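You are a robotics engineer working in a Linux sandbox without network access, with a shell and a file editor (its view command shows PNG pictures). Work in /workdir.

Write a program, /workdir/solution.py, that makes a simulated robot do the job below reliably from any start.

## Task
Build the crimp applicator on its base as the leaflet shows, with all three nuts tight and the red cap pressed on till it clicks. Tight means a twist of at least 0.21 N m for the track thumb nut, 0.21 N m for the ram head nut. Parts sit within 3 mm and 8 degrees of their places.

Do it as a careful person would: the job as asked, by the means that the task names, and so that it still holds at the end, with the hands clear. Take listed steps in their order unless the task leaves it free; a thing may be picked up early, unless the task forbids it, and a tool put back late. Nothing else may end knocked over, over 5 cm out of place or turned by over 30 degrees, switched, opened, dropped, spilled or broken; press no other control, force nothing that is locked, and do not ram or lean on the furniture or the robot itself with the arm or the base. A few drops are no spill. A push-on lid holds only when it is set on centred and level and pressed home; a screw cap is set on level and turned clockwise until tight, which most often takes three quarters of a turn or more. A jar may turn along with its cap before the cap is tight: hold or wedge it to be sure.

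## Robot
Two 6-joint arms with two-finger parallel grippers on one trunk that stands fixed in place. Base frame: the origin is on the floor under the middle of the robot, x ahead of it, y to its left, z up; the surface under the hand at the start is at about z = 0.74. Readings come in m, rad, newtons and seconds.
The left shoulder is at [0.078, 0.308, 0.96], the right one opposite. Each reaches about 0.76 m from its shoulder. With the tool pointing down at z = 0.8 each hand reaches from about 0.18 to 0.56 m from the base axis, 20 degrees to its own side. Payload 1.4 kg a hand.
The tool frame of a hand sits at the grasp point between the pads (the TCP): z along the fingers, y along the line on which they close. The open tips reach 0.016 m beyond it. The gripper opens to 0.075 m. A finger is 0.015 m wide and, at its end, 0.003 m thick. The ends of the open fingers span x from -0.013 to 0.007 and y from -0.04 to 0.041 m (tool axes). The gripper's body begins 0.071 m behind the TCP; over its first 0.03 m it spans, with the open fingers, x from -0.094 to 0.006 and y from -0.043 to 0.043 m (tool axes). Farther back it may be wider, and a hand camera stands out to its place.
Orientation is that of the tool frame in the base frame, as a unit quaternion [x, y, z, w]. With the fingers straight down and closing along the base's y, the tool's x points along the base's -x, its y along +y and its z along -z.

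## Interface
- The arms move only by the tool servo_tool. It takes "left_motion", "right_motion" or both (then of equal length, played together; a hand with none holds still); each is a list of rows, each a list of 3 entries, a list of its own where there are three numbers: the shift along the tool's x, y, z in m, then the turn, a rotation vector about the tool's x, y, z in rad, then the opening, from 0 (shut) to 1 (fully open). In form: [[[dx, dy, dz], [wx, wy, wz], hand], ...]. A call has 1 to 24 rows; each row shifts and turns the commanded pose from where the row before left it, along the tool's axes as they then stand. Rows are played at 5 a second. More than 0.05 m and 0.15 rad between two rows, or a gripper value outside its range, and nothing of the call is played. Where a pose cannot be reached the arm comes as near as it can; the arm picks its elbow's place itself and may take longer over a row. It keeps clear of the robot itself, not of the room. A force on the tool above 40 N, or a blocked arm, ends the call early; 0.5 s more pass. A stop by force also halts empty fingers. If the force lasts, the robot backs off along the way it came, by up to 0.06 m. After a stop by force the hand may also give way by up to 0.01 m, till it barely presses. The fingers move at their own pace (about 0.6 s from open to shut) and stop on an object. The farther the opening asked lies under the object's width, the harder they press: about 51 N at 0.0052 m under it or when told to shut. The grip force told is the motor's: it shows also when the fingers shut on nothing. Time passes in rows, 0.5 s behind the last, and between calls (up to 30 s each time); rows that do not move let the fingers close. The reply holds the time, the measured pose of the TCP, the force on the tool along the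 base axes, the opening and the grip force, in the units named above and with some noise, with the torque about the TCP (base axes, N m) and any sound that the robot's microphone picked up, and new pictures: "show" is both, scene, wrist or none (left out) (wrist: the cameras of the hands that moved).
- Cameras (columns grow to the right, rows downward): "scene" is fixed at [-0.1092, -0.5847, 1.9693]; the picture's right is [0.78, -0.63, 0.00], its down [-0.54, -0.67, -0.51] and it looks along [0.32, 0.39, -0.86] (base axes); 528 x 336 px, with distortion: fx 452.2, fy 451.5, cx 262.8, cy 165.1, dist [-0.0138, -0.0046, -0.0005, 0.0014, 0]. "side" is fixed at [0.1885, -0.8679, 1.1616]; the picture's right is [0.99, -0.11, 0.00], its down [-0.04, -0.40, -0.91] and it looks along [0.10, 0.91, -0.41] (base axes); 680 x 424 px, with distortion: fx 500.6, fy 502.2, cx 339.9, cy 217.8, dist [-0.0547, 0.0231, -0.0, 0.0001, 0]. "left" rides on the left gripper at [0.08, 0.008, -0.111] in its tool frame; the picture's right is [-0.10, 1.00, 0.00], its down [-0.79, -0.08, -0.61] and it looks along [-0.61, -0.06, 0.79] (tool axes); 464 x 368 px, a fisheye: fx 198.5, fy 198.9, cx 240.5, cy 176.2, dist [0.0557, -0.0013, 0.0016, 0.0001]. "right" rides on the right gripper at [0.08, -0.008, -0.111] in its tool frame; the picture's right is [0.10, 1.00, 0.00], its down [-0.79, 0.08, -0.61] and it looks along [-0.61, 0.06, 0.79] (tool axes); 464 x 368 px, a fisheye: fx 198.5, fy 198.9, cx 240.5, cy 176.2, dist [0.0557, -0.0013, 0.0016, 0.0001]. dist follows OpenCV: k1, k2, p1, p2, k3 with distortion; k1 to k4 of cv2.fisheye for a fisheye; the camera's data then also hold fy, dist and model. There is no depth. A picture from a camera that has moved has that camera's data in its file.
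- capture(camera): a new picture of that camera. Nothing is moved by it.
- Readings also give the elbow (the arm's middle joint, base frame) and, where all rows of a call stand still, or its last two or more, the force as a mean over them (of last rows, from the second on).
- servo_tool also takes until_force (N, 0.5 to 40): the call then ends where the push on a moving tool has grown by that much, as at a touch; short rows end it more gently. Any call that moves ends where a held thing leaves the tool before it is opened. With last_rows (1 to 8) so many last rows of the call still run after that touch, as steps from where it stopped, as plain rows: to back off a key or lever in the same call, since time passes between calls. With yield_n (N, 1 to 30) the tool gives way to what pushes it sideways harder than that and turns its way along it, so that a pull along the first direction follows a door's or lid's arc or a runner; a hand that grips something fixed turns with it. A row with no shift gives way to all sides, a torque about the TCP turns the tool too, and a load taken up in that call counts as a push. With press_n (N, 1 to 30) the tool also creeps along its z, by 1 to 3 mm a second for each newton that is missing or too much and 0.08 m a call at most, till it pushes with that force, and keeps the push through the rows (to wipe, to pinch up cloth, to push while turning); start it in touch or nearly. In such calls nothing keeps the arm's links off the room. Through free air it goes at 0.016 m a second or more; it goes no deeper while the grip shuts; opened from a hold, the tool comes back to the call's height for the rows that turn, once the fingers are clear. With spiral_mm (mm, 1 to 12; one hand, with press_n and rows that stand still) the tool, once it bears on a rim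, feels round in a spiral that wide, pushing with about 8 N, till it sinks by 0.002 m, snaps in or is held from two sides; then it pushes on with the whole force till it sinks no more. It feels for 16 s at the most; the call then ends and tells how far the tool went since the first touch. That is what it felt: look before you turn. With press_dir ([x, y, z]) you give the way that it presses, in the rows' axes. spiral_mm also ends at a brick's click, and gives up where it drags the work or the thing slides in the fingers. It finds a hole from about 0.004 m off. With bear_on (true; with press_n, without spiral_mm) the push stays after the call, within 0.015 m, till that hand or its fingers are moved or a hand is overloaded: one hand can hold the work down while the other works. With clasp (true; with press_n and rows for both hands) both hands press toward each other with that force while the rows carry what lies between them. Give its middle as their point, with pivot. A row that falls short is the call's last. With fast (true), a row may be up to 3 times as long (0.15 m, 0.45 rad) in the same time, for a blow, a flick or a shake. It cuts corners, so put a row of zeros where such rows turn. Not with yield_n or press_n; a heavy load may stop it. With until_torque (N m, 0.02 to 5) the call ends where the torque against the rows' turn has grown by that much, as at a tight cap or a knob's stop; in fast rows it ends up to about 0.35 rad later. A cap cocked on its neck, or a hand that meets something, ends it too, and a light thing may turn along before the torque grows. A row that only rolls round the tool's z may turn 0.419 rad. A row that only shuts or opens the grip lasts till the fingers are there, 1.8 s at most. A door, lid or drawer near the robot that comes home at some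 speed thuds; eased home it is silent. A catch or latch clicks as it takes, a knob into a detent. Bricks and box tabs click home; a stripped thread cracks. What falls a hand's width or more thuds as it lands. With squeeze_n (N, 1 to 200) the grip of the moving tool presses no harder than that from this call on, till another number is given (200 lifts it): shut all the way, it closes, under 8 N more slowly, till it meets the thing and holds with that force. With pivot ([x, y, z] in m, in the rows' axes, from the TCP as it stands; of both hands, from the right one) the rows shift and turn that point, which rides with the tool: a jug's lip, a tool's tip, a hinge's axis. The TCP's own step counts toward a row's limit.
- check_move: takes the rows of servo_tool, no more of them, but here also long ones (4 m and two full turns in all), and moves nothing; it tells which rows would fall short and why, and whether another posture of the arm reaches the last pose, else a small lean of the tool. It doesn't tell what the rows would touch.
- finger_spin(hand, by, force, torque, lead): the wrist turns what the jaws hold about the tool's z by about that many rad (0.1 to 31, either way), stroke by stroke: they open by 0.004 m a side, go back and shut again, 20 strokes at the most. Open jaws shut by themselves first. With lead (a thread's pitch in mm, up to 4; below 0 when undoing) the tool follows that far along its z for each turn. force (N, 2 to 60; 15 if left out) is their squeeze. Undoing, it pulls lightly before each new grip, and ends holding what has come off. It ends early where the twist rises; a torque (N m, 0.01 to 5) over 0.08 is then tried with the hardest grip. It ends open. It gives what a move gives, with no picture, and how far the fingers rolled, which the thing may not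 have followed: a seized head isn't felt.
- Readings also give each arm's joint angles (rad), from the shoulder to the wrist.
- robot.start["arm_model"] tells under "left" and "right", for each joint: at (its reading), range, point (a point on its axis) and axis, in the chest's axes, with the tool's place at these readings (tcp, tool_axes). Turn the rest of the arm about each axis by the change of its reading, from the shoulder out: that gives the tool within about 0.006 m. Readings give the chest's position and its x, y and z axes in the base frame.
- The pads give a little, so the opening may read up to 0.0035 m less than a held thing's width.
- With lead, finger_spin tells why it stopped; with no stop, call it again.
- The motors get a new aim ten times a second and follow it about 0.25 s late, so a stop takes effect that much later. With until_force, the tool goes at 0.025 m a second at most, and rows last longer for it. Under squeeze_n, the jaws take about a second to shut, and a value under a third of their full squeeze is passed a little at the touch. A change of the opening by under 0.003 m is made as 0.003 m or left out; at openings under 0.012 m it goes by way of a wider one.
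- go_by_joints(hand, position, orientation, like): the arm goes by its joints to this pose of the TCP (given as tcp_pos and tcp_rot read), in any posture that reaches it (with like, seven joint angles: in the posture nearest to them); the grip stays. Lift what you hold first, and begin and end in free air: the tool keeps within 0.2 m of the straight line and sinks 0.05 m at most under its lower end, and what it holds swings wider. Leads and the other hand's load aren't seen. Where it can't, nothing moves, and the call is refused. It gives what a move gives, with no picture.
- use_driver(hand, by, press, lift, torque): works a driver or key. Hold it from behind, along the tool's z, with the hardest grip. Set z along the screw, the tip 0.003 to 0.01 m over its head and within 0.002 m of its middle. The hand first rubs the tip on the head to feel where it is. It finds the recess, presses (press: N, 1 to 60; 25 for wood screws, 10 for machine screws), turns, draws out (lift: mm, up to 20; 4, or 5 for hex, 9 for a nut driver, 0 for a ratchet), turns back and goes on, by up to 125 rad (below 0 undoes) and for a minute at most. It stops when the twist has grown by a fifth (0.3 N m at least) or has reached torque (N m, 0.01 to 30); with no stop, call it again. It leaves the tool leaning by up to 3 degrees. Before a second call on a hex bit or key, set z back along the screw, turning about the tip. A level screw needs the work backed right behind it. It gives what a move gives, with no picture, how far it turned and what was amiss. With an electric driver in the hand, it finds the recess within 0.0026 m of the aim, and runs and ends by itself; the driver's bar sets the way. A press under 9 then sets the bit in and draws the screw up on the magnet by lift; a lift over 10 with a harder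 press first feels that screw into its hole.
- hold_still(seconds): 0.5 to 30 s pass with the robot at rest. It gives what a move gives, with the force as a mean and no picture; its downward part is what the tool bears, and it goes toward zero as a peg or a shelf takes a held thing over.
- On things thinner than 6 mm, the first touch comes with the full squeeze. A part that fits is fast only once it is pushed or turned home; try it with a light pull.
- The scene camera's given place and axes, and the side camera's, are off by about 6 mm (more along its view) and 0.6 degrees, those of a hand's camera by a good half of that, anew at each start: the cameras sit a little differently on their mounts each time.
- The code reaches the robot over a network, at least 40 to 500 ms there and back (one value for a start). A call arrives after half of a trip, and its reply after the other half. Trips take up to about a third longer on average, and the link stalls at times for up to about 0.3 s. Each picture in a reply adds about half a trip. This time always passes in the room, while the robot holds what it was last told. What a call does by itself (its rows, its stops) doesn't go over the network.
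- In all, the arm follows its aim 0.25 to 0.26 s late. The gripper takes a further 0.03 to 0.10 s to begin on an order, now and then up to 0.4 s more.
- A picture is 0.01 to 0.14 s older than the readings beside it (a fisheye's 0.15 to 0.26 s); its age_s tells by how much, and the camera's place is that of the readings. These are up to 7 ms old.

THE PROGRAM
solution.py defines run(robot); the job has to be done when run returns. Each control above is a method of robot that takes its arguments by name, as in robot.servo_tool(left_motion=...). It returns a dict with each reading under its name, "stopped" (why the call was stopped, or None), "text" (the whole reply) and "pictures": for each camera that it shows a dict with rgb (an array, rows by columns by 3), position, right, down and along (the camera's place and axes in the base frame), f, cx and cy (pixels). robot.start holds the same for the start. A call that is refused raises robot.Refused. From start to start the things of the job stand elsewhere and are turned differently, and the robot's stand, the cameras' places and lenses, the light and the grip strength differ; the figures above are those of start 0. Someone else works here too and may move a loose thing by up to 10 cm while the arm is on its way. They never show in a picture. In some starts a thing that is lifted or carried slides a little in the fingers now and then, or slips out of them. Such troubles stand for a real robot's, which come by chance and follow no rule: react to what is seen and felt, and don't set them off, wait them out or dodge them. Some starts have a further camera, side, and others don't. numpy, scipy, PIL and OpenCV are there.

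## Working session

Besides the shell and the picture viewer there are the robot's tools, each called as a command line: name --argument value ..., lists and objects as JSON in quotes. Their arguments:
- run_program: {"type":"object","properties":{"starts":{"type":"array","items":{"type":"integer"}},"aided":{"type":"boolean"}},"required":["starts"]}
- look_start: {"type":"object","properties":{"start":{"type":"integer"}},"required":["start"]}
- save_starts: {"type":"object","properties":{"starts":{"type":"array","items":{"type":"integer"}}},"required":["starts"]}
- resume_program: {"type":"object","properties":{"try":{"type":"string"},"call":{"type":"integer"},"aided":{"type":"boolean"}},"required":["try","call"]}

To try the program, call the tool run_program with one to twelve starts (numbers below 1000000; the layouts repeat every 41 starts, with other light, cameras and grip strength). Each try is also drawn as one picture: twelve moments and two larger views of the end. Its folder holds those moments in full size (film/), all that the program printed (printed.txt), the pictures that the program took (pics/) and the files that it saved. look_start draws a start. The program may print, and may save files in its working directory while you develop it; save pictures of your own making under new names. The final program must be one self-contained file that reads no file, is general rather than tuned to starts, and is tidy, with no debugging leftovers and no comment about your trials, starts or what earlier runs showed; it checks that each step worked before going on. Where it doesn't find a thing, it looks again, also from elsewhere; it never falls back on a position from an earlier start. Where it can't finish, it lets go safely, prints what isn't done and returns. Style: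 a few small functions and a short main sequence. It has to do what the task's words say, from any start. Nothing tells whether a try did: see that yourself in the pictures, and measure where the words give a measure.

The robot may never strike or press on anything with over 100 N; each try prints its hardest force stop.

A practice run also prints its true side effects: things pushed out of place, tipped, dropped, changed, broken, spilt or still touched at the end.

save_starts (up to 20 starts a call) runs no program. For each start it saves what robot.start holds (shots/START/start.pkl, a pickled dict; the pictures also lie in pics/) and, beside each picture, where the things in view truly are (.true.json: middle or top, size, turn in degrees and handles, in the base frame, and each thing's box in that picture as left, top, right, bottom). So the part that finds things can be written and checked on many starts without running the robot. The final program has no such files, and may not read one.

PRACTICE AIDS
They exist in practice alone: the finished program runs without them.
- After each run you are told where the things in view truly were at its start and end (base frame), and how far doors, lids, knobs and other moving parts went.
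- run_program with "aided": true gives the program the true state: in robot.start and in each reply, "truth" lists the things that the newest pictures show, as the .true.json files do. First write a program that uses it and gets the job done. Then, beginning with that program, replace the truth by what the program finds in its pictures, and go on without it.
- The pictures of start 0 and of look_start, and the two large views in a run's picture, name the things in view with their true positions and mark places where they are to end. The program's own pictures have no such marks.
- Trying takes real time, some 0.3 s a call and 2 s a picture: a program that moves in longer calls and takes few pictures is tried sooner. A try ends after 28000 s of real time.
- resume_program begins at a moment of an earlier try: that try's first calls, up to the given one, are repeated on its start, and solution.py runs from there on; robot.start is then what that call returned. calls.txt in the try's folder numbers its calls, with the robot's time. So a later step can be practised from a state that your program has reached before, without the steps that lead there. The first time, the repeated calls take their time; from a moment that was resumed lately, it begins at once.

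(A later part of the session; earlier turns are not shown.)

```bash
cd /workdir && ls && wc -l src/*.py dev/*.py && cat build.py && cat dev/main.py && cat dev/devtools.py
```

```text
build.py
dev
pics
runs
shots
solution.py
src
start0
up.py
v
   263 src/a_geometry.py
   196 src/b_models.py
    98 src/c_hand.py
   182 src/d_vision.py
   249 src/e_arm.py
   179 src/f_calibrate.py
    85 src/g_bench.py
   222 src/h_finding.py
   191 src/i_planning.py
   146 src/j_looking.py
   129 src/l_handling.py
   179 src/m_mounting.py
    68 src/n_screwing.py
    82 src/p_job.py
    35 dev/ba0.py
    41 dev/cam0.py
   132 dev/common3.py
    41 dev/common4.py
  2405 dev/core.py
   136 dev/devtools.py
    10 dev/ed.py
    46 dev/fing.py
    15 dev/kin0.py
    70 dev/lib0.py
    22 dev/main.py
    48 dev/parfit.py
    20 dev/pf1.py
    19 dev/pf2.py
    14 dev/pf3.py
    24 dev/pf4.py
    16 dev/pf5.py
    11 dev/pv.py
    15 dev/sh.py
    17 dev/sv.py
    13 dev/t1.py
    12 dev/t10.py
    10 dev/t11.py
    17 dev/t12.py
    14 dev/t13.py
    11 dev/t14.py
    12 dev/t15.py
    35 dev/t16.py
    15 dev/t17.py
    28 dev/t18.py
    33 dev/t19.py
    13 dev/t2.py
    38 dev/t20.py
    14 dev/t3.py
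    32 dev/t4.py
    15 dev/t5.py
    21 dev/t6.py
    32 dev/t7.py
    13 dev/t8.py
    12 dev/t9.py
   105 dev/trk.py
     6 dev/x1.py
    22 dev/x10.py
    43 dev/x2.py
   165 dev/x3.py
    36 dev/x4.py
    45 dev/x5.py
    25 dev/x6.py
    41 dev/x7.py
    16 dev/x8.py
    11 dev/x9.py
  6311 total
import sys,glob
parts=sorted(glob.glob('/workdir/src/[a-y]_*.py'))
text=''.join(open(p).read() for p in parts)
main=sys.argv[1] if len(sys.argv)>1 else None
dev=open('/workdir/dev/devtools.py').read()
open('/workdir/dev/core.py','w').write(text+dev)
if main: open('/workdir/solution.py','w').write(text+dev+open(main).read())


def run(robot):
    robot = Counted(robot)
    pickle.dump(robot.start.get("truth"), open("truth.pkl", "wb"))
    arms = [Arm(robot, "left"), Arm(robot, "right")]
    bench = Bench(arms, calibrate(arms))
    checkpoint("start", bench)
    work(bench)


def work(bench, last=20):
    try:
        for number, step in enumerate(STEPS[:last]):
            if step not in bench.seated:
                carry_out(bench, step)
                checkpoint(str(number), bench)
        print("done")
    except Trouble as trouble:
        print("NOT DONE", trouble)
    leave(bench)
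    note("END")


import pickle, time, os, sys
np.set_printoptions(precision=2, suppress=True, linewidth=220)
T0 = time.time()
NOTE_FILE, LIMIT = [None], [1900]


def note(*words, **kw):
    if NOTE_FILE[0] is None:
        NOTE_FILE[0] = open("log.txt", "w") if "runs" in os.getcwd() else sys.stdout
    print("%4d" % (time.time() - T0), *words, file=NOTE_FILE[0], flush=True, **kw)


def save(name, rgb):
    cv2.imwrite(name, np.ascontiguousarray(np.clip(rgb, 0, 255).astype(np.uint8)[..., ::-1]))


def tiles(ims, c):
    ims = list(ims)
    while len(ims) % c:
        ims.append(ims[0] * 0)
    return np.vstack([np.hstack(ims[i:i + c]) for i in range(0, len(ims), c)])


def closeup(view, centre, half, things=(), n=400, gamma=0.75, others=()):
    d = unit(np.asarray(centre) - view.eye)
    u = unit(np.cross(d, UP if abs(d[2]) < 0.98 else (1, 0, 0))); v = np.cross(d, u)
    g = np.linspace(-half, half, n)
    m = view.project(centre + g[None, :, None] * u + g[:, None, None] * v).astype(np.float32)
    im = cv2.remap(view.image, m, None, cv2.INTER_CUBIC)
    im = (255 * (np.clip(im, 0, 255) / 255) ** gamma).astype(np.uint8)
    for k, (shape, at) in enumerate(things):
        P = carry(at, view.visible(shape, at, [t for j, t in enumerate(things) if j != k] + list(others))[0]) - view.eye
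        P = P[P @ d > 0.01]
        P = P / (P @ d)[:, None] * norm(centre - view.eye)
        for q in (np.c_[P @ u, P @ v] + half) / (2 * half) * (n - 1):
            if np.abs(q).max() < 2000:
                cv2.circle(im, (int(q[0] * 16), int(q[1] * 16)), 13, ((0, 255, 0), (255, 0, 255), (0, 255, 255))[k % 3], -1, cv2.LINE_AA, 4)
    return im


class Counted:
    def __init__(self, robot, first=0):
        self.robot, self.calls, self.start, self.Refused, self.pics = robot, first, robot.start, robot.Refused, None

    def __getattr__(self, name):
        if name.startswith("__"):
        def call(**kw):
            self.calls += 1
            if time.time() - T0 > LIMIT[0] or os.path.exists("/workdir/STOP"):
                raise SystemExit("time limit")
            return getattr(self.robot, name)(**kw)
        return call


def checkpoint(name, bench):
    robot = bench.arms[0].robot
    state = dict(calls=robot.calls, pics=getattr(robot, "pics", None) or {s: robot.start["pictures"][s] for s in ("left", "right")}, arms=[{k: v for k, v in a.__dict__.items() if k not in ("robot", "reply", "load", "sight")} for a in bench.arms],
                 base=bench.base, first_base=bench.first_base, boards=bench.boards, loose=[(p.kind.name, p.at, p.merit) for p in bench.loose],
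                 seated=[STEPS.index(s) for s in bench.seated], stale=bench.stale)
    if state["pics"]["left"]["rgb"].size > 10:
        state["pics"] = {s: dict(p, rgb=np.zeros_like(p["rgb"])[:1, :1], shape=p["rgb"].shape) for s, p in state["pics"].items()}
    pickle.dump(state, open(f"cp_{name}.pkl", "wb"))
    note("CHECKPOINT", name, robot.calls)


def restore(robot, path):
    state = pickle.load(open(path, "rb")) if isinstance(path, str) else path
    robot = Counted(robot, state["calls"])
    robot.pics = state.get("pics") or {s: pickle.load(open("/workdir/shots/37/start.pkl", "rb"))["pictures"][s] for s in ("left", "right")}
    arms = []
    for d in state["arms"]:
        a = Arm.__new__(Arm); a.heard = ""; a.__dict__.update(d, robot=robot, load=None, reply=robot.start); arms.append(a)
        pic = robot.pics[a.side]
        a.sight = View(dict(pic, rgb=np.zeros(pic.get("shape", pic["rgb"].shape), np.uint8)), a.told_mount)
    bench = Bench(arms, state["first_base"])
    kinds = {s.kind.name: s.kind for s in STEPS}
    bench.base, bench.boards, bench.stale = state["base"], state["boards"], state.get("stale", False)
    bench.loose = [Part(kinds[n], at, *(rest or [1.0])) for n, at, *rest in state["loose"]]
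    bench.seated = [STEPS[i] for i in state["seated"]]
    return bench


def note_parts(bench, parts=None):
    note("parts", " | ".join("%s %.2f %s t%.0f" % (p.kind.name, p.merit, str((carry(inverse(bench.first_base), p.centre)[:2] / MM).round().astype(int).tolist()).replace(" ", ""),
                                                    np.arccos(np.clip(p.at[2, 2], -1, 1)) / DEG) for p in parts or bench.loose))


def truth_note(bench, arm, kind, at):
    same = [t for t in getattr(arm, "truth", None) or [] if kind.name.split()[-1] in t["name"] and kind.name.split()[0] in t["name"]]
    if not same:
        return ""
    t = min(same, key=lambda t: norm(np.array(t["centre"]) - kind.centre(at)))
    return "TRUTH d %s tilt %s/%.0f" % (((kind.centre(at) - t["centre"]) / MM).round(1), t.get("tilt"), np.arccos(np.clip(at[2, 2], -1, 1)) / DEG)


def mmdeg(step):
    return np.r_[step[:3] / MM, step[3:] / DEG]


IMS = []


def show(view, shape, at, more=(), half=None):
    half = half or max(0.03, 0.6 * norm(np.ptp(shape.bounds, axis=0)))
    IMS.append(closeup(view, carry(at, shape.bounds.mean(0)), half, [(shape, at), *more], 240))
    if "runs" in os.getcwd():
        save("sheet%d.png" % ((len(IMS) - 1) // 24), tiles(IMS[(len(IMS) - 1) // 24 * 24:], 6))


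def record(arm, reply):
    arm.truth = reply.get("truth")
    if "runs" in os.getcwd() and hasattr(arm.robot, "calls"):
        picture = dict(reply["pictures"][arm.side])
        picture["rgb"] = cv2.imencode(".png", picture["rgb"])[1]
        with open("views.pkl", "ab") as f:
            pickle.dump(dict(call=arm.robot.calls, side=arm.side, picture=picture, at=arm.hand @ arm.mount, hand=arm.hand, width=arm.width, truth=reply.get("truth"),
                             load=arm.load and (arm.load.kind.name, arm.load.in_hand)), f)


def recorded(run):
    out = []
    with open(f"/workdir/runs/{run}/views.pkl", "rb") as f:
        while True:
            try:
                d = pickle.load(f)
            except EOFError:
                return out
            d["picture"]["rgb"] = cv2.imdecode(d["picture"]["rgb"], 1)
            out.append(d)


def as_view(d):
    return View(d["picture"], d["at"], [(hand_shape(round(d["width"] / MM)), d["hand"])])
```

```bash
cd /workdir && cat src/a_geometry.py src/b_models.py src/c_hand.py
```

```text
"""Builds the crimp applicator with two soft arms that see through their hand cameras."""
import contextlib
import copy
import itertools
from dataclasses import dataclass, field
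from functools import cached_property, lru_cache

import cv2
import numpy as np
from scipy.ndimage import gaussian_filter
from scipy.optimize import least_squares, milp
from scipy.sparse.csgraph import dijkstra
from scipy.spatial import ConvexHull, cKDTree
from scipy.spatial.transform import Rotation

MM = 1e-3
DEG = np.pi / 180
UP = np.array([0.0, 0.0, 1.0])
TABLE_Z = 0.74


class Trouble(Exception):
    """A step did not work out; it may be tried again."""


class Surprise(Trouble):
    """Things are not where they were seen last."""


# ---------------------------------------------------------------- poses (4 x 4 matrices, or arrays of them)

def pose(position=(0, 0, 0), rotation=np.eye(3)):
    position, rotation = np.asarray(position, float), np.asarray(rotation, float)
    matrix = np.tile(np.eye(4), np.broadcast_shapes(position.shape[:-1], rotation.shape[:-2]) + (1, 1))
    matrix[..., :3, :3], matrix[..., :3, 3] = rotation, position
    return matrix


def shift(x=0.0, y=0.0, z=0.0):
    return pose(np.stack(np.broadcast_arrays(x, y, z), -1))


def turn(axis, angle):
    angle = np.asarray(angle, float)
    i, j = {"x": (1, 2), "y": (2, 0), "z": (0, 1)}[axis]
    matrix = np.tile(np.eye(4), angle.shape + (1, 1))
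    matrix[..., i, i] = matrix[..., j, j] = np.cos(angle)
    matrix[..., j, i], matrix[..., i, j] = np.sin(angle), -np.sin(angle)
    return matrix


def products(*sets):
    """All products of one pose from each set."""
    result = np.eye(4)[None]
    for poses in sets:
        result = (result[:, None] @ np.reshape(poses, (1, -1, 4, 4))).reshape(-1, 4, 4)
    return result


def inverse(matrix):
    return np.linalg.inv(matrix)


def carry(matrix, points):
    origin = matrix[..., None, :3, 3] if matrix.ndim > 2 else matrix[:3, 3]
    return points @ np.swapaxes(matrix[..., :3, :3], -1, -2) + origin


def nudged(matrix, step):
    """The pose after a shift and a turn about its own origin, both along the outer axes."""
    step = np.asarray(step, float)
    return pose(matrix[..., :3, 3] + step[..., :3], Rotation.from_rotvec(step[..., 3:]).as_matrix() @ matrix[..., :3, :3])


def gap(to, start):
    """The step that nudges one pose to another."""
    twist = Rotation.from_matrix(to[..., :3, :3] @ np.swapaxes(start[..., :3, :3], -1, -2)).as_rotvec()
    return np.concatenate([to[..., :3, 3] - start[..., :3, 3], twist], -1)


def raised(matrix, height):
    return shift(z=height) @ matrix


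def norm(vectors):
    return np.linalg.norm(vectors, axis=-1)


def unit(vectors):
    return vectors / (norm(vectors)[..., None] + 1e-12)


def angle_between(a, b):
    return np.arccos(np.clip(np.sum(unit(a) * unit(b), -1), -1, 1))


def heading(matrix):
    return np.arctan2(matrix[1, 0], matrix[0, 0])


def spread(millimetres, degrees):
    """Standard deviations of a pose."""
    return np.r_[np.broadcast_to(millimetres, 3) * MM, np.broadcast_to(degrees, 3) * DEG]


def swayed(at, frame, spreads):
    """The steps that a pose takes when the frame to which it is fixed strays along and about each of its axes."""
    lever = np.eye(6)
    lever[:3, 3:] = np.cross(np.eye(3), at[:3, 3] - frame[:3, 3]).T
    return lever @ np.kron(np.eye(2), frame[:3, :3]) * spreads


# ---------------------------------------------------------------- shapes (given in mm)

class Shape:
    """A rigid thing as convex solids, with points along the edges that a camera can see."""
    SPACING = 2.0 * MM
    FACES = 14

    def __init__(self):
        self.planes = np.zeros((0, self.FACES, 4))
        self.corners, self.rods, self.colours, self.creases = [], [], [], []
        self.points, self.tangents = np.zeros((0, 3)), np.zeros((0, 3))

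    def add_edge(self, points, tangents):
        self.points = np.vstack([self.points, points])
        self.tangents = np.vstack([self.tangents, unit(tangents)])
        return self

    def line(self, *corners):
        corners = np.array(corners, float) * MM
        for a, b in zip(corners, corners[1:]):
            steps = norm(b - a) / self.SPACING
            count = max(1, round(min(steps, 2 * np.sqrt(steps) + 3)))
            along = (np.arange(count)[:, None] + 0.75) / (count + 0.5)
            self.add_edge(a + along * (b - a), np.tile(b - a, (count, 1)))
        return self

    def circle(self, x, y, radius, z):
        angles = np.linspace(0, 2 * np.pi, max(10, round(2 * np.pi * radius * MM / self.SPACING)), endpoint=False)
        cos, sin = np.cos(angles), np.sin(angles)
        points = np.c_[x + radius * cos, y + radius * sin, np.full(len(cos), z)] * MM
        return self.add_edge(points, np.c_[-sin, cos, 0 * cos])

    def slot(self, x, y, size_x, size_y, z):
        signs = ((-1, -1), (1, -1), (1, 1), (-1, 1), (-1, -1))
        return self.line(*[(x + a * size_x / 2, y + b * size_y / 2, z) for a, b in signs])

    def solid(self, corners, colour=None, edges=True):
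        corners = np.array(corners, float)
        hull = ConvexHull(corners)
        planes = hull.equations[np.unique(hull.equations.round(3) + 0.0, axis=0, return_index=True)[1]]
        padded = np.tile([0, 0, 0, -1.0], (self.FACES, 1))
        padded[:len(planes)] = planes * [1, 1, 1, MM]
        self.planes = np.concatenate([self.planes, padded[None]])
        self.corners.append(corners * MM)
        self.colours.append(colour)
        for face, others in enumerate(hull.neighbors):
            for other in others[others > face]:
                if hull.equations[face, :3] @ hull.equations[other, :3] < 0.98:
                    ends = corners[np.intersect1d(hull.simplices[face], hull.simplices[other])]
                    self.creases.append(ends * MM)
                    if edges:
                        self.line(*ends)
        return self

    def box(self, xs, ys, zs, colour=None, edges=True):
        return self.solid(list(itertools.product(xs, ys, zs)), colour, edges)

    def rod(self, x, y, radius, zs, colour=None, bore=0):
        angles = np.arange(12) * np.pi / 6
        self.solid([(x + radius * np.cos(a), y + radius * np.sin(a), z) for a in angles for z in zs], colour, False)
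        self.rods.append(np.array([x, y, radius, *zs]) * MM)
        for z in zs:
            self.circle(x, y, radius, z)
            if bore:
                self.circle(x, y, bore, z)
        return self

    @cached_property
    def vertices(self):
        return np.vstack(self.corners)

    @cached_property
    def bounds(self):
        return np.array([self.vertices.min(0), self.vertices.max(0)])

    @cached_property
    def probes(self):
        """Points all along the solids' edges, for telling whether two things touch."""
        points = np.vstack([np.linspace(a, b, 2 + int(norm(b - a) / (5 * MM))) for a, b in self.creases])
        return points[np.unique(np.round(points / (2 * MM)), axis=0, return_index=True)[1]]

    def distances(self, points):
        """How far the points are outside the shape; negative inside."""
        return (self.planes[..., :3] @ points.T + self.planes[..., 3:]).max(1).min(0)

    @cached_property
    def filling(self):
        points = np.random.default_rng(0).uniform(*self.bounds, (1500, 3))
        return points[self.distances(points) < 0][:80]

    def outline(self, eye):
        """Edge points and tangents, with the flanks of the round solids as seen from the eye."""
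        points, tangents = [self.points], [self.tangents]
        for x, y, radius, low, high in self.rods:
            offset = eye[:2] - (x, y)
            if norm(offset) > 1.5 * radius:
                count = max(2, round((high - low) / self.SPACING))
                heights = low + (np.arange(count) + 0.5) * (high - low) / count
                for side in (-1, 1):
                    angle = np.arctan2(offset[1], offset[0]) + side * np.arccos(radius / norm(offset))
                    flank = (x + radius * np.cos(angle), y + radius * np.sin(angle))
                    points.append(np.c_[np.tile(flank, (count, 1)), heights])
                    tangents.append(np.tile(UP, (count, 1)))
        return np.vstack(points), np.vstack(tangents)


def placed_planes(things):
    """The faces of all solids of the given (shape, pose) pairs in the room."""
    return np.concatenate([shape.planes @ inverse(at) for shape, at in things] + [np.zeros((0, Shape.FACES, 4))])


def ray_entries(eye, points, planes, slack=0.0):
    """For each solid and each ray from the eye to a point: the share of the way at which it enters, or inf."""
    start = (planes[..., :3] @ eye + planes[..., 3] + slack).astype(np.float32)[..., None]
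    rate = planes[..., :3].astype(np.float32) @ (points - eye).astype(np.float32).T
    with np.errstate(divide="ignore", invalid="ignore"):
        share = -start / rate
    enter = np.where(rate < 0, share, 0).max(1)
    leave = np.where(rate >= 0, share, np.inf).min(1)
    return np.where(enter < leave, enter, np.inf)


def hidden(eye, points, planes, slack=0.25 * MM):
    return (ray_entries(eye, points, planes, slack) < 1).any(0)


def nearest_solid(shape, relative, points, limit):
    """For each relative pose: how near the points come to the shape's solids, up to the limit."""
    placed = carry(relative.astype(np.float32), points.astype(np.float32))
    rows, columns = np.nonzero(((placed > shape.bounds[0] - limit) & (placed < shape.bounds[1] + limit)).all(-1))
    placed, result = placed[rows, columns], np.full(len(relative), limit)
    for planes, corners in zip(shape.planes, shape.corners):
        near = ((placed > corners.min(0) - limit) & (placed < corners.max(0) + limit)).all(-1)
        np.minimum.at(result, rows[near], (placed[near] @ planes[:, :3].T + planes[:, 3]).max(-1))
    return result


def clearance(shape, poses, things, limit=15 * MM):
    """For each pose of the shape: how far it stays from the things, up to the limit; negative where it cuts in."""
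    result = np.full(len(poses), limit)
    for other, at in things:
        relative = inverse(at) @ poses
        corners = carry(relative, shape.vertices)
        near = ((corners.max(1) > other.bounds[0] - limit) & (corners.min(1) < other.bounds[1] + limit)).all(-1)
        near &= result > -3 * MM
        if near.any():
            distance = nearest_solid(other, relative[near], shape.probes, limit)
            if len(other.probes) < 3000:
                distance = np.minimum(distance, nearest_solid(shape, inverse(relative[near]), other.probes, limit))
            result[near] = np.minimum(result[near], distance)
    return result


# ---------------------------------------------------------------- the things of the job (mm)

STUDS = ((-15, 80), (-15, 20))
PIVOT, STOP_PIN, TOWER = (36, 70), (36, 14), (32, -50)
PLATE_TOP, STUD_TOP, PIVOT_TOP, TOWER_TOP, BLOCK_TOP, CHANNEL_TOP = 17.8, 70, 50, 76, 30, 44
RAM_TOP, RAM_STUD_TOP = 102, 134


def base_shape():
    base = Shape().box((-60, 60), (-105, 105), (0, PLATE_TOP))
    base.box((10, 56), (-76, -24), (PLATE_TOP, TOWER_TOP)).slot(*TOWER, 20.8, 20.8, TOWER_TOP)
    base.box((-37, 10), (-68, -32), (PLATE_TOP, BLOCK_TOP))
    for x in (-3, -25):
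        base.slot(x, -50, 9.1, 19, BLOCK_TOP)
    for side in (-1, 1):
        outer, inner, floor = (-50 + side * y for y in (42, 30.2, 36.6))
        for xs, ys in (((-54.85, -41.15), (outer, floor)), ((-54.85, -50.6), (inner, floor)), ((-45.4, -41.15), (inner, floor))):
            base.box(xs, ys, (PLATE_TOP, CHANNEL_TOP), edges=False)
        rim = [(-54.85, outer), (-54.85, inner), (-50.6, inner), (-50.6, floor),
               (-45.4, floor), (-45.4, inner), (-41.15, inner), (-41.15, outer)]
        for z in (PLATE_TOP, CHANNEL_TOP):
            base.line(*[(x, y, z) for x, y in rim + rim[:1]])
        for x, y in rim[:2] + rim[6:]:
            base.line((x, y, PLATE_TOP), (x, y, CHANNEL_TOP))
    for stud in STUDS:
        base.rod(*stud, 3.9, (PLATE_TOP, STUD_TOP - 0.8))
    base.rod(*PIVOT, 2.8, (PLATE_TOP, PIVOT_TOP))
    return base.rod(*STOP_PIN, 7, (PLATE_TOP, 30)).rod(*STOP_PIN, 2.4, (30, 44))


BASE = base_shape()
TABLE = Shape().box((-2000, 2000), (-2000, 2000), (-50, 0), edges=False)
LEAFLET = Shape().solid([(x, y, z) for y in (-250, 270) for x, z in ((170, 0), (350, 270), (350, 0))], edges=False)
TRUNK = Shape().box((-80, 172), (-440, 440), (820, 870)).rod(60, 300, 62, (870, 1020)).rod(60, -300, 62, (870, 1020))
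# The room that loose parts may take up, and the room of what stands beside the work.
CLUTTER = Shape().box((-300, 170), (-520, 520), (0, 112), edges=False)
NEIGHBOURS = Shape().box((-300, 400), (-900, -520), (0, 70), edges=False)
BOARD_TOP = 8
# The boards have their origins in their middles; these are their usual places beside the base.
LEFT_BOARD, LEFT_PLACE = Shape().box((-135, 135), (-130, 130), (0, BOARD_TOP)), shift(-0.05, 0.28)
RIGHT_BOARD, RIGHT_PLACE = Shape().box((-135, 135), (-132.5, 132.5), (0, BOARD_TOP)), shift(-0.05, -0.2825)


def with_holders(shape):
    return (shape.box((55, 101), (64.5, 110.5), (8, 44), "blue").box((80, 104), (-107.5, 32.5), (8, 42), "blue")
            .box((8, 32), (-101.5, 26.5), (8, 18), "blue").box((-48, -28), (-106.5, -18.5), (8, 24), "blue"))


HOLDERS, RACK = with_holders(Shape()), with_holders(Shape().box(*RIGHT_BOARD.bounds.T / MM))

ROUND, HALVES = turn("z", np.arange(24) * 15 * DEG), turn("z", [0, np.pi])
UPRIGHT, OVER, ON_SIDE, ON_FACE = np.eye(4), turn("y", np.pi), turn("x", np.pi / 2), turn("y", np.pi / 2)


@dataclass(eq=False)
class Kind:
    """A sort of part: z is up when it sits in its place, and 0 at its underside."""
    name: str
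    shape: Shape
    alike: np.ndarray  # the poses in which it looks and works as it does unturned
    rests: tuple       # the ways in which it lies still on a table
    pinches: tuple     # where fingers take it: point, closing axis, width, cost
    lift: float = 30   # how far it is raised to be clear of a holder
    weight: float = 0  # in N, where it is enough to bend the arm

    @property
    def is_round(self):
        return len(self.alike) >= len(ROUND)

    @property
    def size(self):
        return norm(np.ptp(self.shape.bounds, axis=0))

    def centre(self, poses):
        return poses[..., :3, :] @ np.r_[self.shape.bounds.mean(0), 1]

    def resting(self, spots, turns):
        """The part's poses when it is turned so and lies with its middle over the spots."""
        low = carry(turns, self.shape.vertices)[..., 2].min(-1)
        middle = self.centre(turns)
        return pose(spots) @ shift(-middle[..., 0], -middle[..., 1], -low) @ turns

    def squared(self, at):
        """The same pose of a round part, with its y axis level."""
        return at @ turn("z", np.arctan2(-at[2, 1], -at[2, 0])) if self.is_round else at


def either_way_up(alike, height):
    return products(alike, [UPRIGHT, shift(z=height * MM) @ OVER])


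def ring(name, radius, height, colour, rests=(UPRIGHT,)):
    shape = Shape().rod(0, 0, radius, (0.5, height - 0.5), colour, 4.2)
    return Kind(name, shape, either_way_up(ROUND, height), rests, [((0, 0, height / 2), "y", 2 * radius, 0)])


def dial(name, radius, colour):
    shape = Shape().rod(0, 0, radius, (0.9, 9.2), colour, 4.1)
    return Kind(name, shape, ROUND, (UPRIGHT,), [((0, 0, 5), "y", 2 * radius, 0)])


def nut(name, height, colour, bores):
    shape = Shape().rod(0, 0, 8.5, (0.4, 6.2), colour).rod(0, 0, 14, (6.2, height), colour)
    for z in bores:
        shape.circle(0, 0, 4.2, z)
    return Kind(name, shape, ROUND, (UPRIGHT, OVER, ON_FACE), [((0, 0, 10.5), "y", 27.5, 0)])


def bar(name, xs, ys, height, colour, holes, alike, weight=0.0):
    shape = Shape().box(xs, ys, (0.15, height - 0.15), colour)
    for (y, radius), z in itertools.product(holes, (0.15, height - 0.15)):
        shape.circle(0, y, radius, z)
    pinches = [((sum(xs) / 2, sum(ys) / 2 + y, height / 2), "x", xs[1] - xs[0], abs(y) / 30) for y in (0, -12, 12)]
    return Kind(name, shape, alike, (UPRIGHT,), pinches, weight=weight)


def anvil(name, colour):
    profile = ((-9, 0.9), (9, 0.9), (-9, 20.7), (9, 20.7), (-1.6, 25.8), (1.6, 25.8))
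    shape = Shape().solid([(x, y, z) for x in (-4, 4) for y, z in profile], colour)
    return Kind(name, shape, HALVES, (UPRIGHT, ON_FACE, ON_SIDE), [((0, 0, 19), "x", 8, 0), ((0, 0, 17), "y", 18, 0.3)])


def crimper(name, colour):
    shape = Shape().box((-4.9, 4.9), (-12.9, 12.9), (44.2, 57.8), colour).box((-3.1, 3.1), (-8, 8), (0.5, 44.2), colour)
    return Kind(name, shape, HALVES, (ON_FACE,), [((0, 0, 51), "x", 10, 0), ((0, 0, 51), "y", 26, 0)], 52, 0.5)


def ram():
    shape = Shape().box((-10, 10), (-10, 10), (1.5, 58), "silver").box((-66, 12), (-13.9, 13.9), (58.2, 67.8), "silver")
    shape.rod(0, 0, 3.7, (67.8, 99), "silver")
    for x, z in itertools.product((-35, -57), (58.2, 67.8)):
        shape.slot(x, 0, 7, 17, z)
    pinches = [((-12, 0, 63), "y", 28, 0), ((-28, 0, 63), "y", 28, 0.5), ((0, 0, 80), "x", 7.5, 3), ((0, 0, 36), "x", 20, 1)]
    return Kind("ram", shape, UPRIGHT[None], (*turn("x", [94 * DEG, -94 * DEG]), turn("y", -45.3 * DEG)), pinches, 55, 3.4)


def guard():
    shape = Shape().box((-2.5, 2.5), (-35.9, 35.9), (58.2, 69.9), "gold").box((-2.1, 2.1), (-35.8, 35.8), (0, 58.2))
    return Kind("guard", shape, HALVES, (ON_FACE,), [((0, y, 63), "x", 5, abs(y) / 30) for y in (0, -12, 12)], 35)


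BUSH, WASHER = ring("pivot bush", 12.3, 12, "gold", (UPRIGHT, ON_FACE)), ring("drag washer", 10.9, 8, "orange", (UPRIGHT, ON_FACE))
SPACER = ring("track spacer", 9.9, 16, "silver", (UPRIGHT, ON_FACE))
WIRE_ANVIL, INSULATION_ANVIL = anvil("wire anvil", "gold"), anvil("insulation anvil", "silver")
WIRE_CRIMPER, INSULATION_CRIMPER = crimper("wire crimper", "gold"), crimper("insulation crimper", "silver")
WIRE_DIAL, INSULATION_DIAL = dial("wire dial", 20.85, "black"), dial("insulation dial", 16.4, "orange")
THUMB_NUT, HEAD_NUT = nut("thumb nut", 14.7, "black", (0.4, 14.7)), nut("head nut", 15.4, "silver", (0.4,))
LEVER = bar("feed lever", (-10, 10), (-38.2, 40.2), 10, "orange", ((28.2, 4.4), (-28.2, 3.36)), either_way_up(UPRIGHT, 10))
TRACK = bar("feed track", (-20, 22), (-72, 50.3), 10, "silver", ((30, 4.3), (-30, 4.3)), UPRIGHT[None], 1.0)
GUIDE = bar("strip guide", (-12, 12), (-46, 46), 8, "black", ((30, 4.4), (-30, 4.4)), either_way_up(HALVES, 8))
CAP = Kind("red cap", Shape().rod(0, 0, 8.9, (0.3, 12.8), "red"), ROUND, (UPRIGHT, ON_FACE), [((0, 0, 7), "y", 18, 0)])
RAM, GUARD = ram(), guard()
NUTS = (THUMB_NUT, HEAD_NUT)
LEFT_KINDS = (BUSH, LEVER, SPACER, CAP, TRACK, GUIDE, WASHER, THUMB_NUT)
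# Where parts stand in their holders on the right board.
HOMES = {kind: shift(*np.array(place) * MM) for kind, place in (
    (RAM, (78, 87.5, 9.8)), (GUARD, (-37.5, -63, 10)), (WIRE_CRIMPER, (92, -2.5, 9.9)), (INSULATION_CRIMPER, (92, -72.5, 9.9)),
    (WIRE_ANVIL, (20, -2.5, 10)), (INSULATION_ANVIL, (20, -72.5, 10)))}


HOVER = 14


@dataclass(eq=False)
class Step:
    """A line of the leaflet: the part, its place on the base, and its underside's height on meeting pin or slot."""
    kind: Kind
    place: tuple
    entry: float
    span: float = 0  # how far from its middle it meets them

    @property
    def seat(self):
        return shift(*np.array(self.place) * MM)

    @property
    def descent(self):
        return (self.entry + HOVER - self.place[2]) * MM


def on_studs(kind, height):
    return [Step(kind, (*stud, height), STUD_TOP) for stud in STUDS]


STEPS = [Step(BUSH, (*PIVOT, 18), PIVOT_TOP),
         Step(WIRE_ANVIL, (-3, -50, 18), BLOCK_TOP, 9), Step(INSULATION_ANVIL, (-25, -50, 18), BLOCK_TOP, 9),
         Step(LEVER, (36, 42, 30), PIVOT_TOP, 28), *on_studs(SPACER, 18),
         Step(CAP, (*PIVOT, 40), PIVOT_TOP), Step(TRACK, (-15, 50, 34), STUD_TOP, 30),
         Step(GUIDE, (-15, 50, 42), STUD_TOP, 30), *on_studs(WASHER, 50), *on_studs(THUMB_NUT, 58),
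         Step(RAM, (*TOWER, 34), TOWER_TOP, 10),
         Step(WIRE_CRIMPER, (-3, -50, 58), RAM_TOP, 8), Step(INSULATION_CRIMPER, (-25, -50, 58), RAM_TOP, 8),
         Step(WIRE_DIAL, (*TOWER, 102), RAM_STUD_TOP), Step(INSULATION_DIAL, (*TOWER, 112), RAM_STUD_TOP),
         Step(GUARD, (-48, -50, 18), CHANNEL_TOP, 36), Step(HEAD_NUT, (*TOWER, 122), RAM_STUD_TOP)]
RAM_STEP = next(step for step in STEPS if step.kind is RAM)


# ---------------------------------------------------------------- the robot's build

OPENING = 0.075
FINGER_TIP = 15.5 * MM
# Cross sections of a finger: z, x of its far and near edge, y of its inner and outer face.
FINGER = np.array([(15.5, -3.0, 5.7, -0.6, 3.05), (-12, -28.8, 6.2, 0.9, 7.6),
                   (-38, -55, 6.7, 2.3, 17.9), (-52.7, -95, 6.9, 3.1, 23.7), (-63.4, -95, 7.1, 3.7, 24.2)])
UPPER_ARM, FOREARM, WRIST, ELBOW_BEND, SHOULDER_OFFSET = 0.264, 0.2522, 0.074, 0.2402, 0.02
WRIST_TO_TCP = shift(0.044, 0, 0.1663)
JOINT_LOW = np.array([-1.6, -1.0, 0.42, -1.48, -1.48, -2.0])
JOINT_HIGH = np.array([1.6, 1.9, 2.9, 1.48, 1.48, 2.0])
FINGERS_DOWN = turn("y", np.pi)


@lru_cache(None)
def hand_shape(millimetres_open):
    hand = Shape()
    for side in (1, -1):
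        sections = [[(x, side * (millimetres_open / 2 + y), z) for x in (far, near) for y in (inner, outer)]
                    for z, far, near, inner, outer in FINGER]
        for lower, upper in zip(sections, sections[1:]):
            hand.solid(lower + upper, edges=False)
            hand.line(lower[3], upper[3])
        hand.line(sections[0][2], sections[3][2]).line(sections[0][0], sections[1][0], sections[2][0])
    half = max(46, millimetres_open / 2 + 24)
    hand.box((-97, 9), (-half, half), (-73, -60), edges=False).box((-100, 8), (-46, 46), (-92, -73), edges=False)
    hand.box((-106, -10), (-38, 38), (-215, -92), edges=False)
    return hand


@lru_cache(None)
def hand_with_camera(millimetres_open):
    hand = Shape()
    for corners in hand_shape(millimetres_open).corners:
        hand.solid(corners / MM, edges=False)
    return hand.box((-10, 75), (-14, 14), (-126, -110), edges=False).box((70, 103), (-22, 22), (-136, -101), edges=False)


# The room round a hand that the other arm keeps out of.
HAND_ZONE = (Shape().box((-156, 58), (-96, 96), (-300, -20), edges=False).box((58, 140), (-60, 60), (-175, -65), edges=False)
             .box((-65, 35), (-65, 65), (-20, 45), edges=False))
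LINK_ZONE = Shape().box((-90, 90), (-85, 85), (-60, 320), edges=False)


def shoulder(sign):
    return np.array([0.06, -0.3 * sign, 0.96])


def forward(sign, joints):
    """The hand's pose for the joint angles: swing, shoulder, elbow, wrist pitch, wrist yaw, roll."""
    swing, lift, elbow, pitch, yaw, roll = np.moveaxis(joints, -1, 0)
    slopes = np.stack([lift, lift + elbow - ELBOW_BEND, lift + elbow + pitch], -1)
    lengths = (UPPER_ARM, FOREARM, WRIST)
    wrist = shift(SHOULDER_OFFSET + np.sin(slopes) @ lengths, 0, np.cos(slopes) @ lengths)
    return (pose(shoulder(sign)) @ turn("z", swing) @ wrist @ turn("y", slopes[..., 2])
            @ turn("x", yaw) @ turn("z", roll) @ WRIST_TO_TCP)


def links(sign, joints):
    """The poses of the upper arm and the forearm, with z along them."""
    upper = pose(shoulder(sign)) @ turn("z", joints[0]) @ shift(SHOULDER_OFFSET) @ turn("y", joints[1])
    return upper, upper @ shift(z=UPPER_ARM) @ turn("y", joints[2] - ELBOW_BEND)


def backward(sign, hands):
    """The joint angles for the hand's pose; NaN where it is out of reach."""
    wrist = hands @ inverse(WRIST_TO_TCP)
    x, y, z = np.moveaxis(wrist[..., :3, 3] - shoulder(sign), -1, 0)
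    swing = np.arctan2(y, x)
    axes = turn("z", -swing) @ wrist
    slope = np.arctan2(axes[..., 0, 2], axes[..., 2, 2]) % (2 * np.pi)
    out, up = np.hypot(x, y) - SHOULDER_OFFSET - WRIST * np.sin(slope), z - WRIST * np.cos(slope)
    with np.errstate(invalid="ignore"):
        bend = np.arccos((out ** 2 + up ** 2 - UPPER_ARM ** 2 - FOREARM ** 2) / (2 * UPPER_ARM * FOREARM))
    lift = np.arctan2(out, up) - np.arctan2(FOREARM * np.sin(bend), UPPER_ARM + FOREARM * np.cos(bend))
    return np.stack([swing, lift, bend + ELBOW_BEND, slope - lift - bend - ELBOW_BEND,
                     np.arcsin(np.clip(-axes[..., 1, 2], -1, 1)), np.arctan2(axes[..., 1, 0], axes[..., 1, 1])], -1)


def joint_room(joints):
    """How far the joints are from their ends, in rad; negative where the posture can't be had."""
    return np.nan_to_num(np.minimum(joints - JOINT_LOW, JOINT_HIGH - joints).min(-1), nan=-1)


def jacobian(sign, joints):
    return gap(forward(sign, joints + 1e-6 * np.eye(6)), forward(sign, joints)).T / 1e-6


def weight_levers(sign, joints):
    """Roughly the torques that the arm's own weight puts on its joints, in N m."""
    _, lift, elbow, pitch, yaw, _ = np.moveaxis(joints, -1, 0)
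    slope = lift + elbow + pitch
    on_wrist = (0.65 + 0.6 * np.cos(yaw)) * np.sin(slope)
    on_elbow = on_wrist + 5.0 * np.sin(lift + elbow - ELBOW_BEND)
    on_yaw = 0.6 * np.sin(yaw) * np.cos(slope)
    return np.stack([0 * lift, on_elbow + 8.2 * np.sin(lift), on_elbow, on_wrist, on_yaw, 0 * lift], -1)
```

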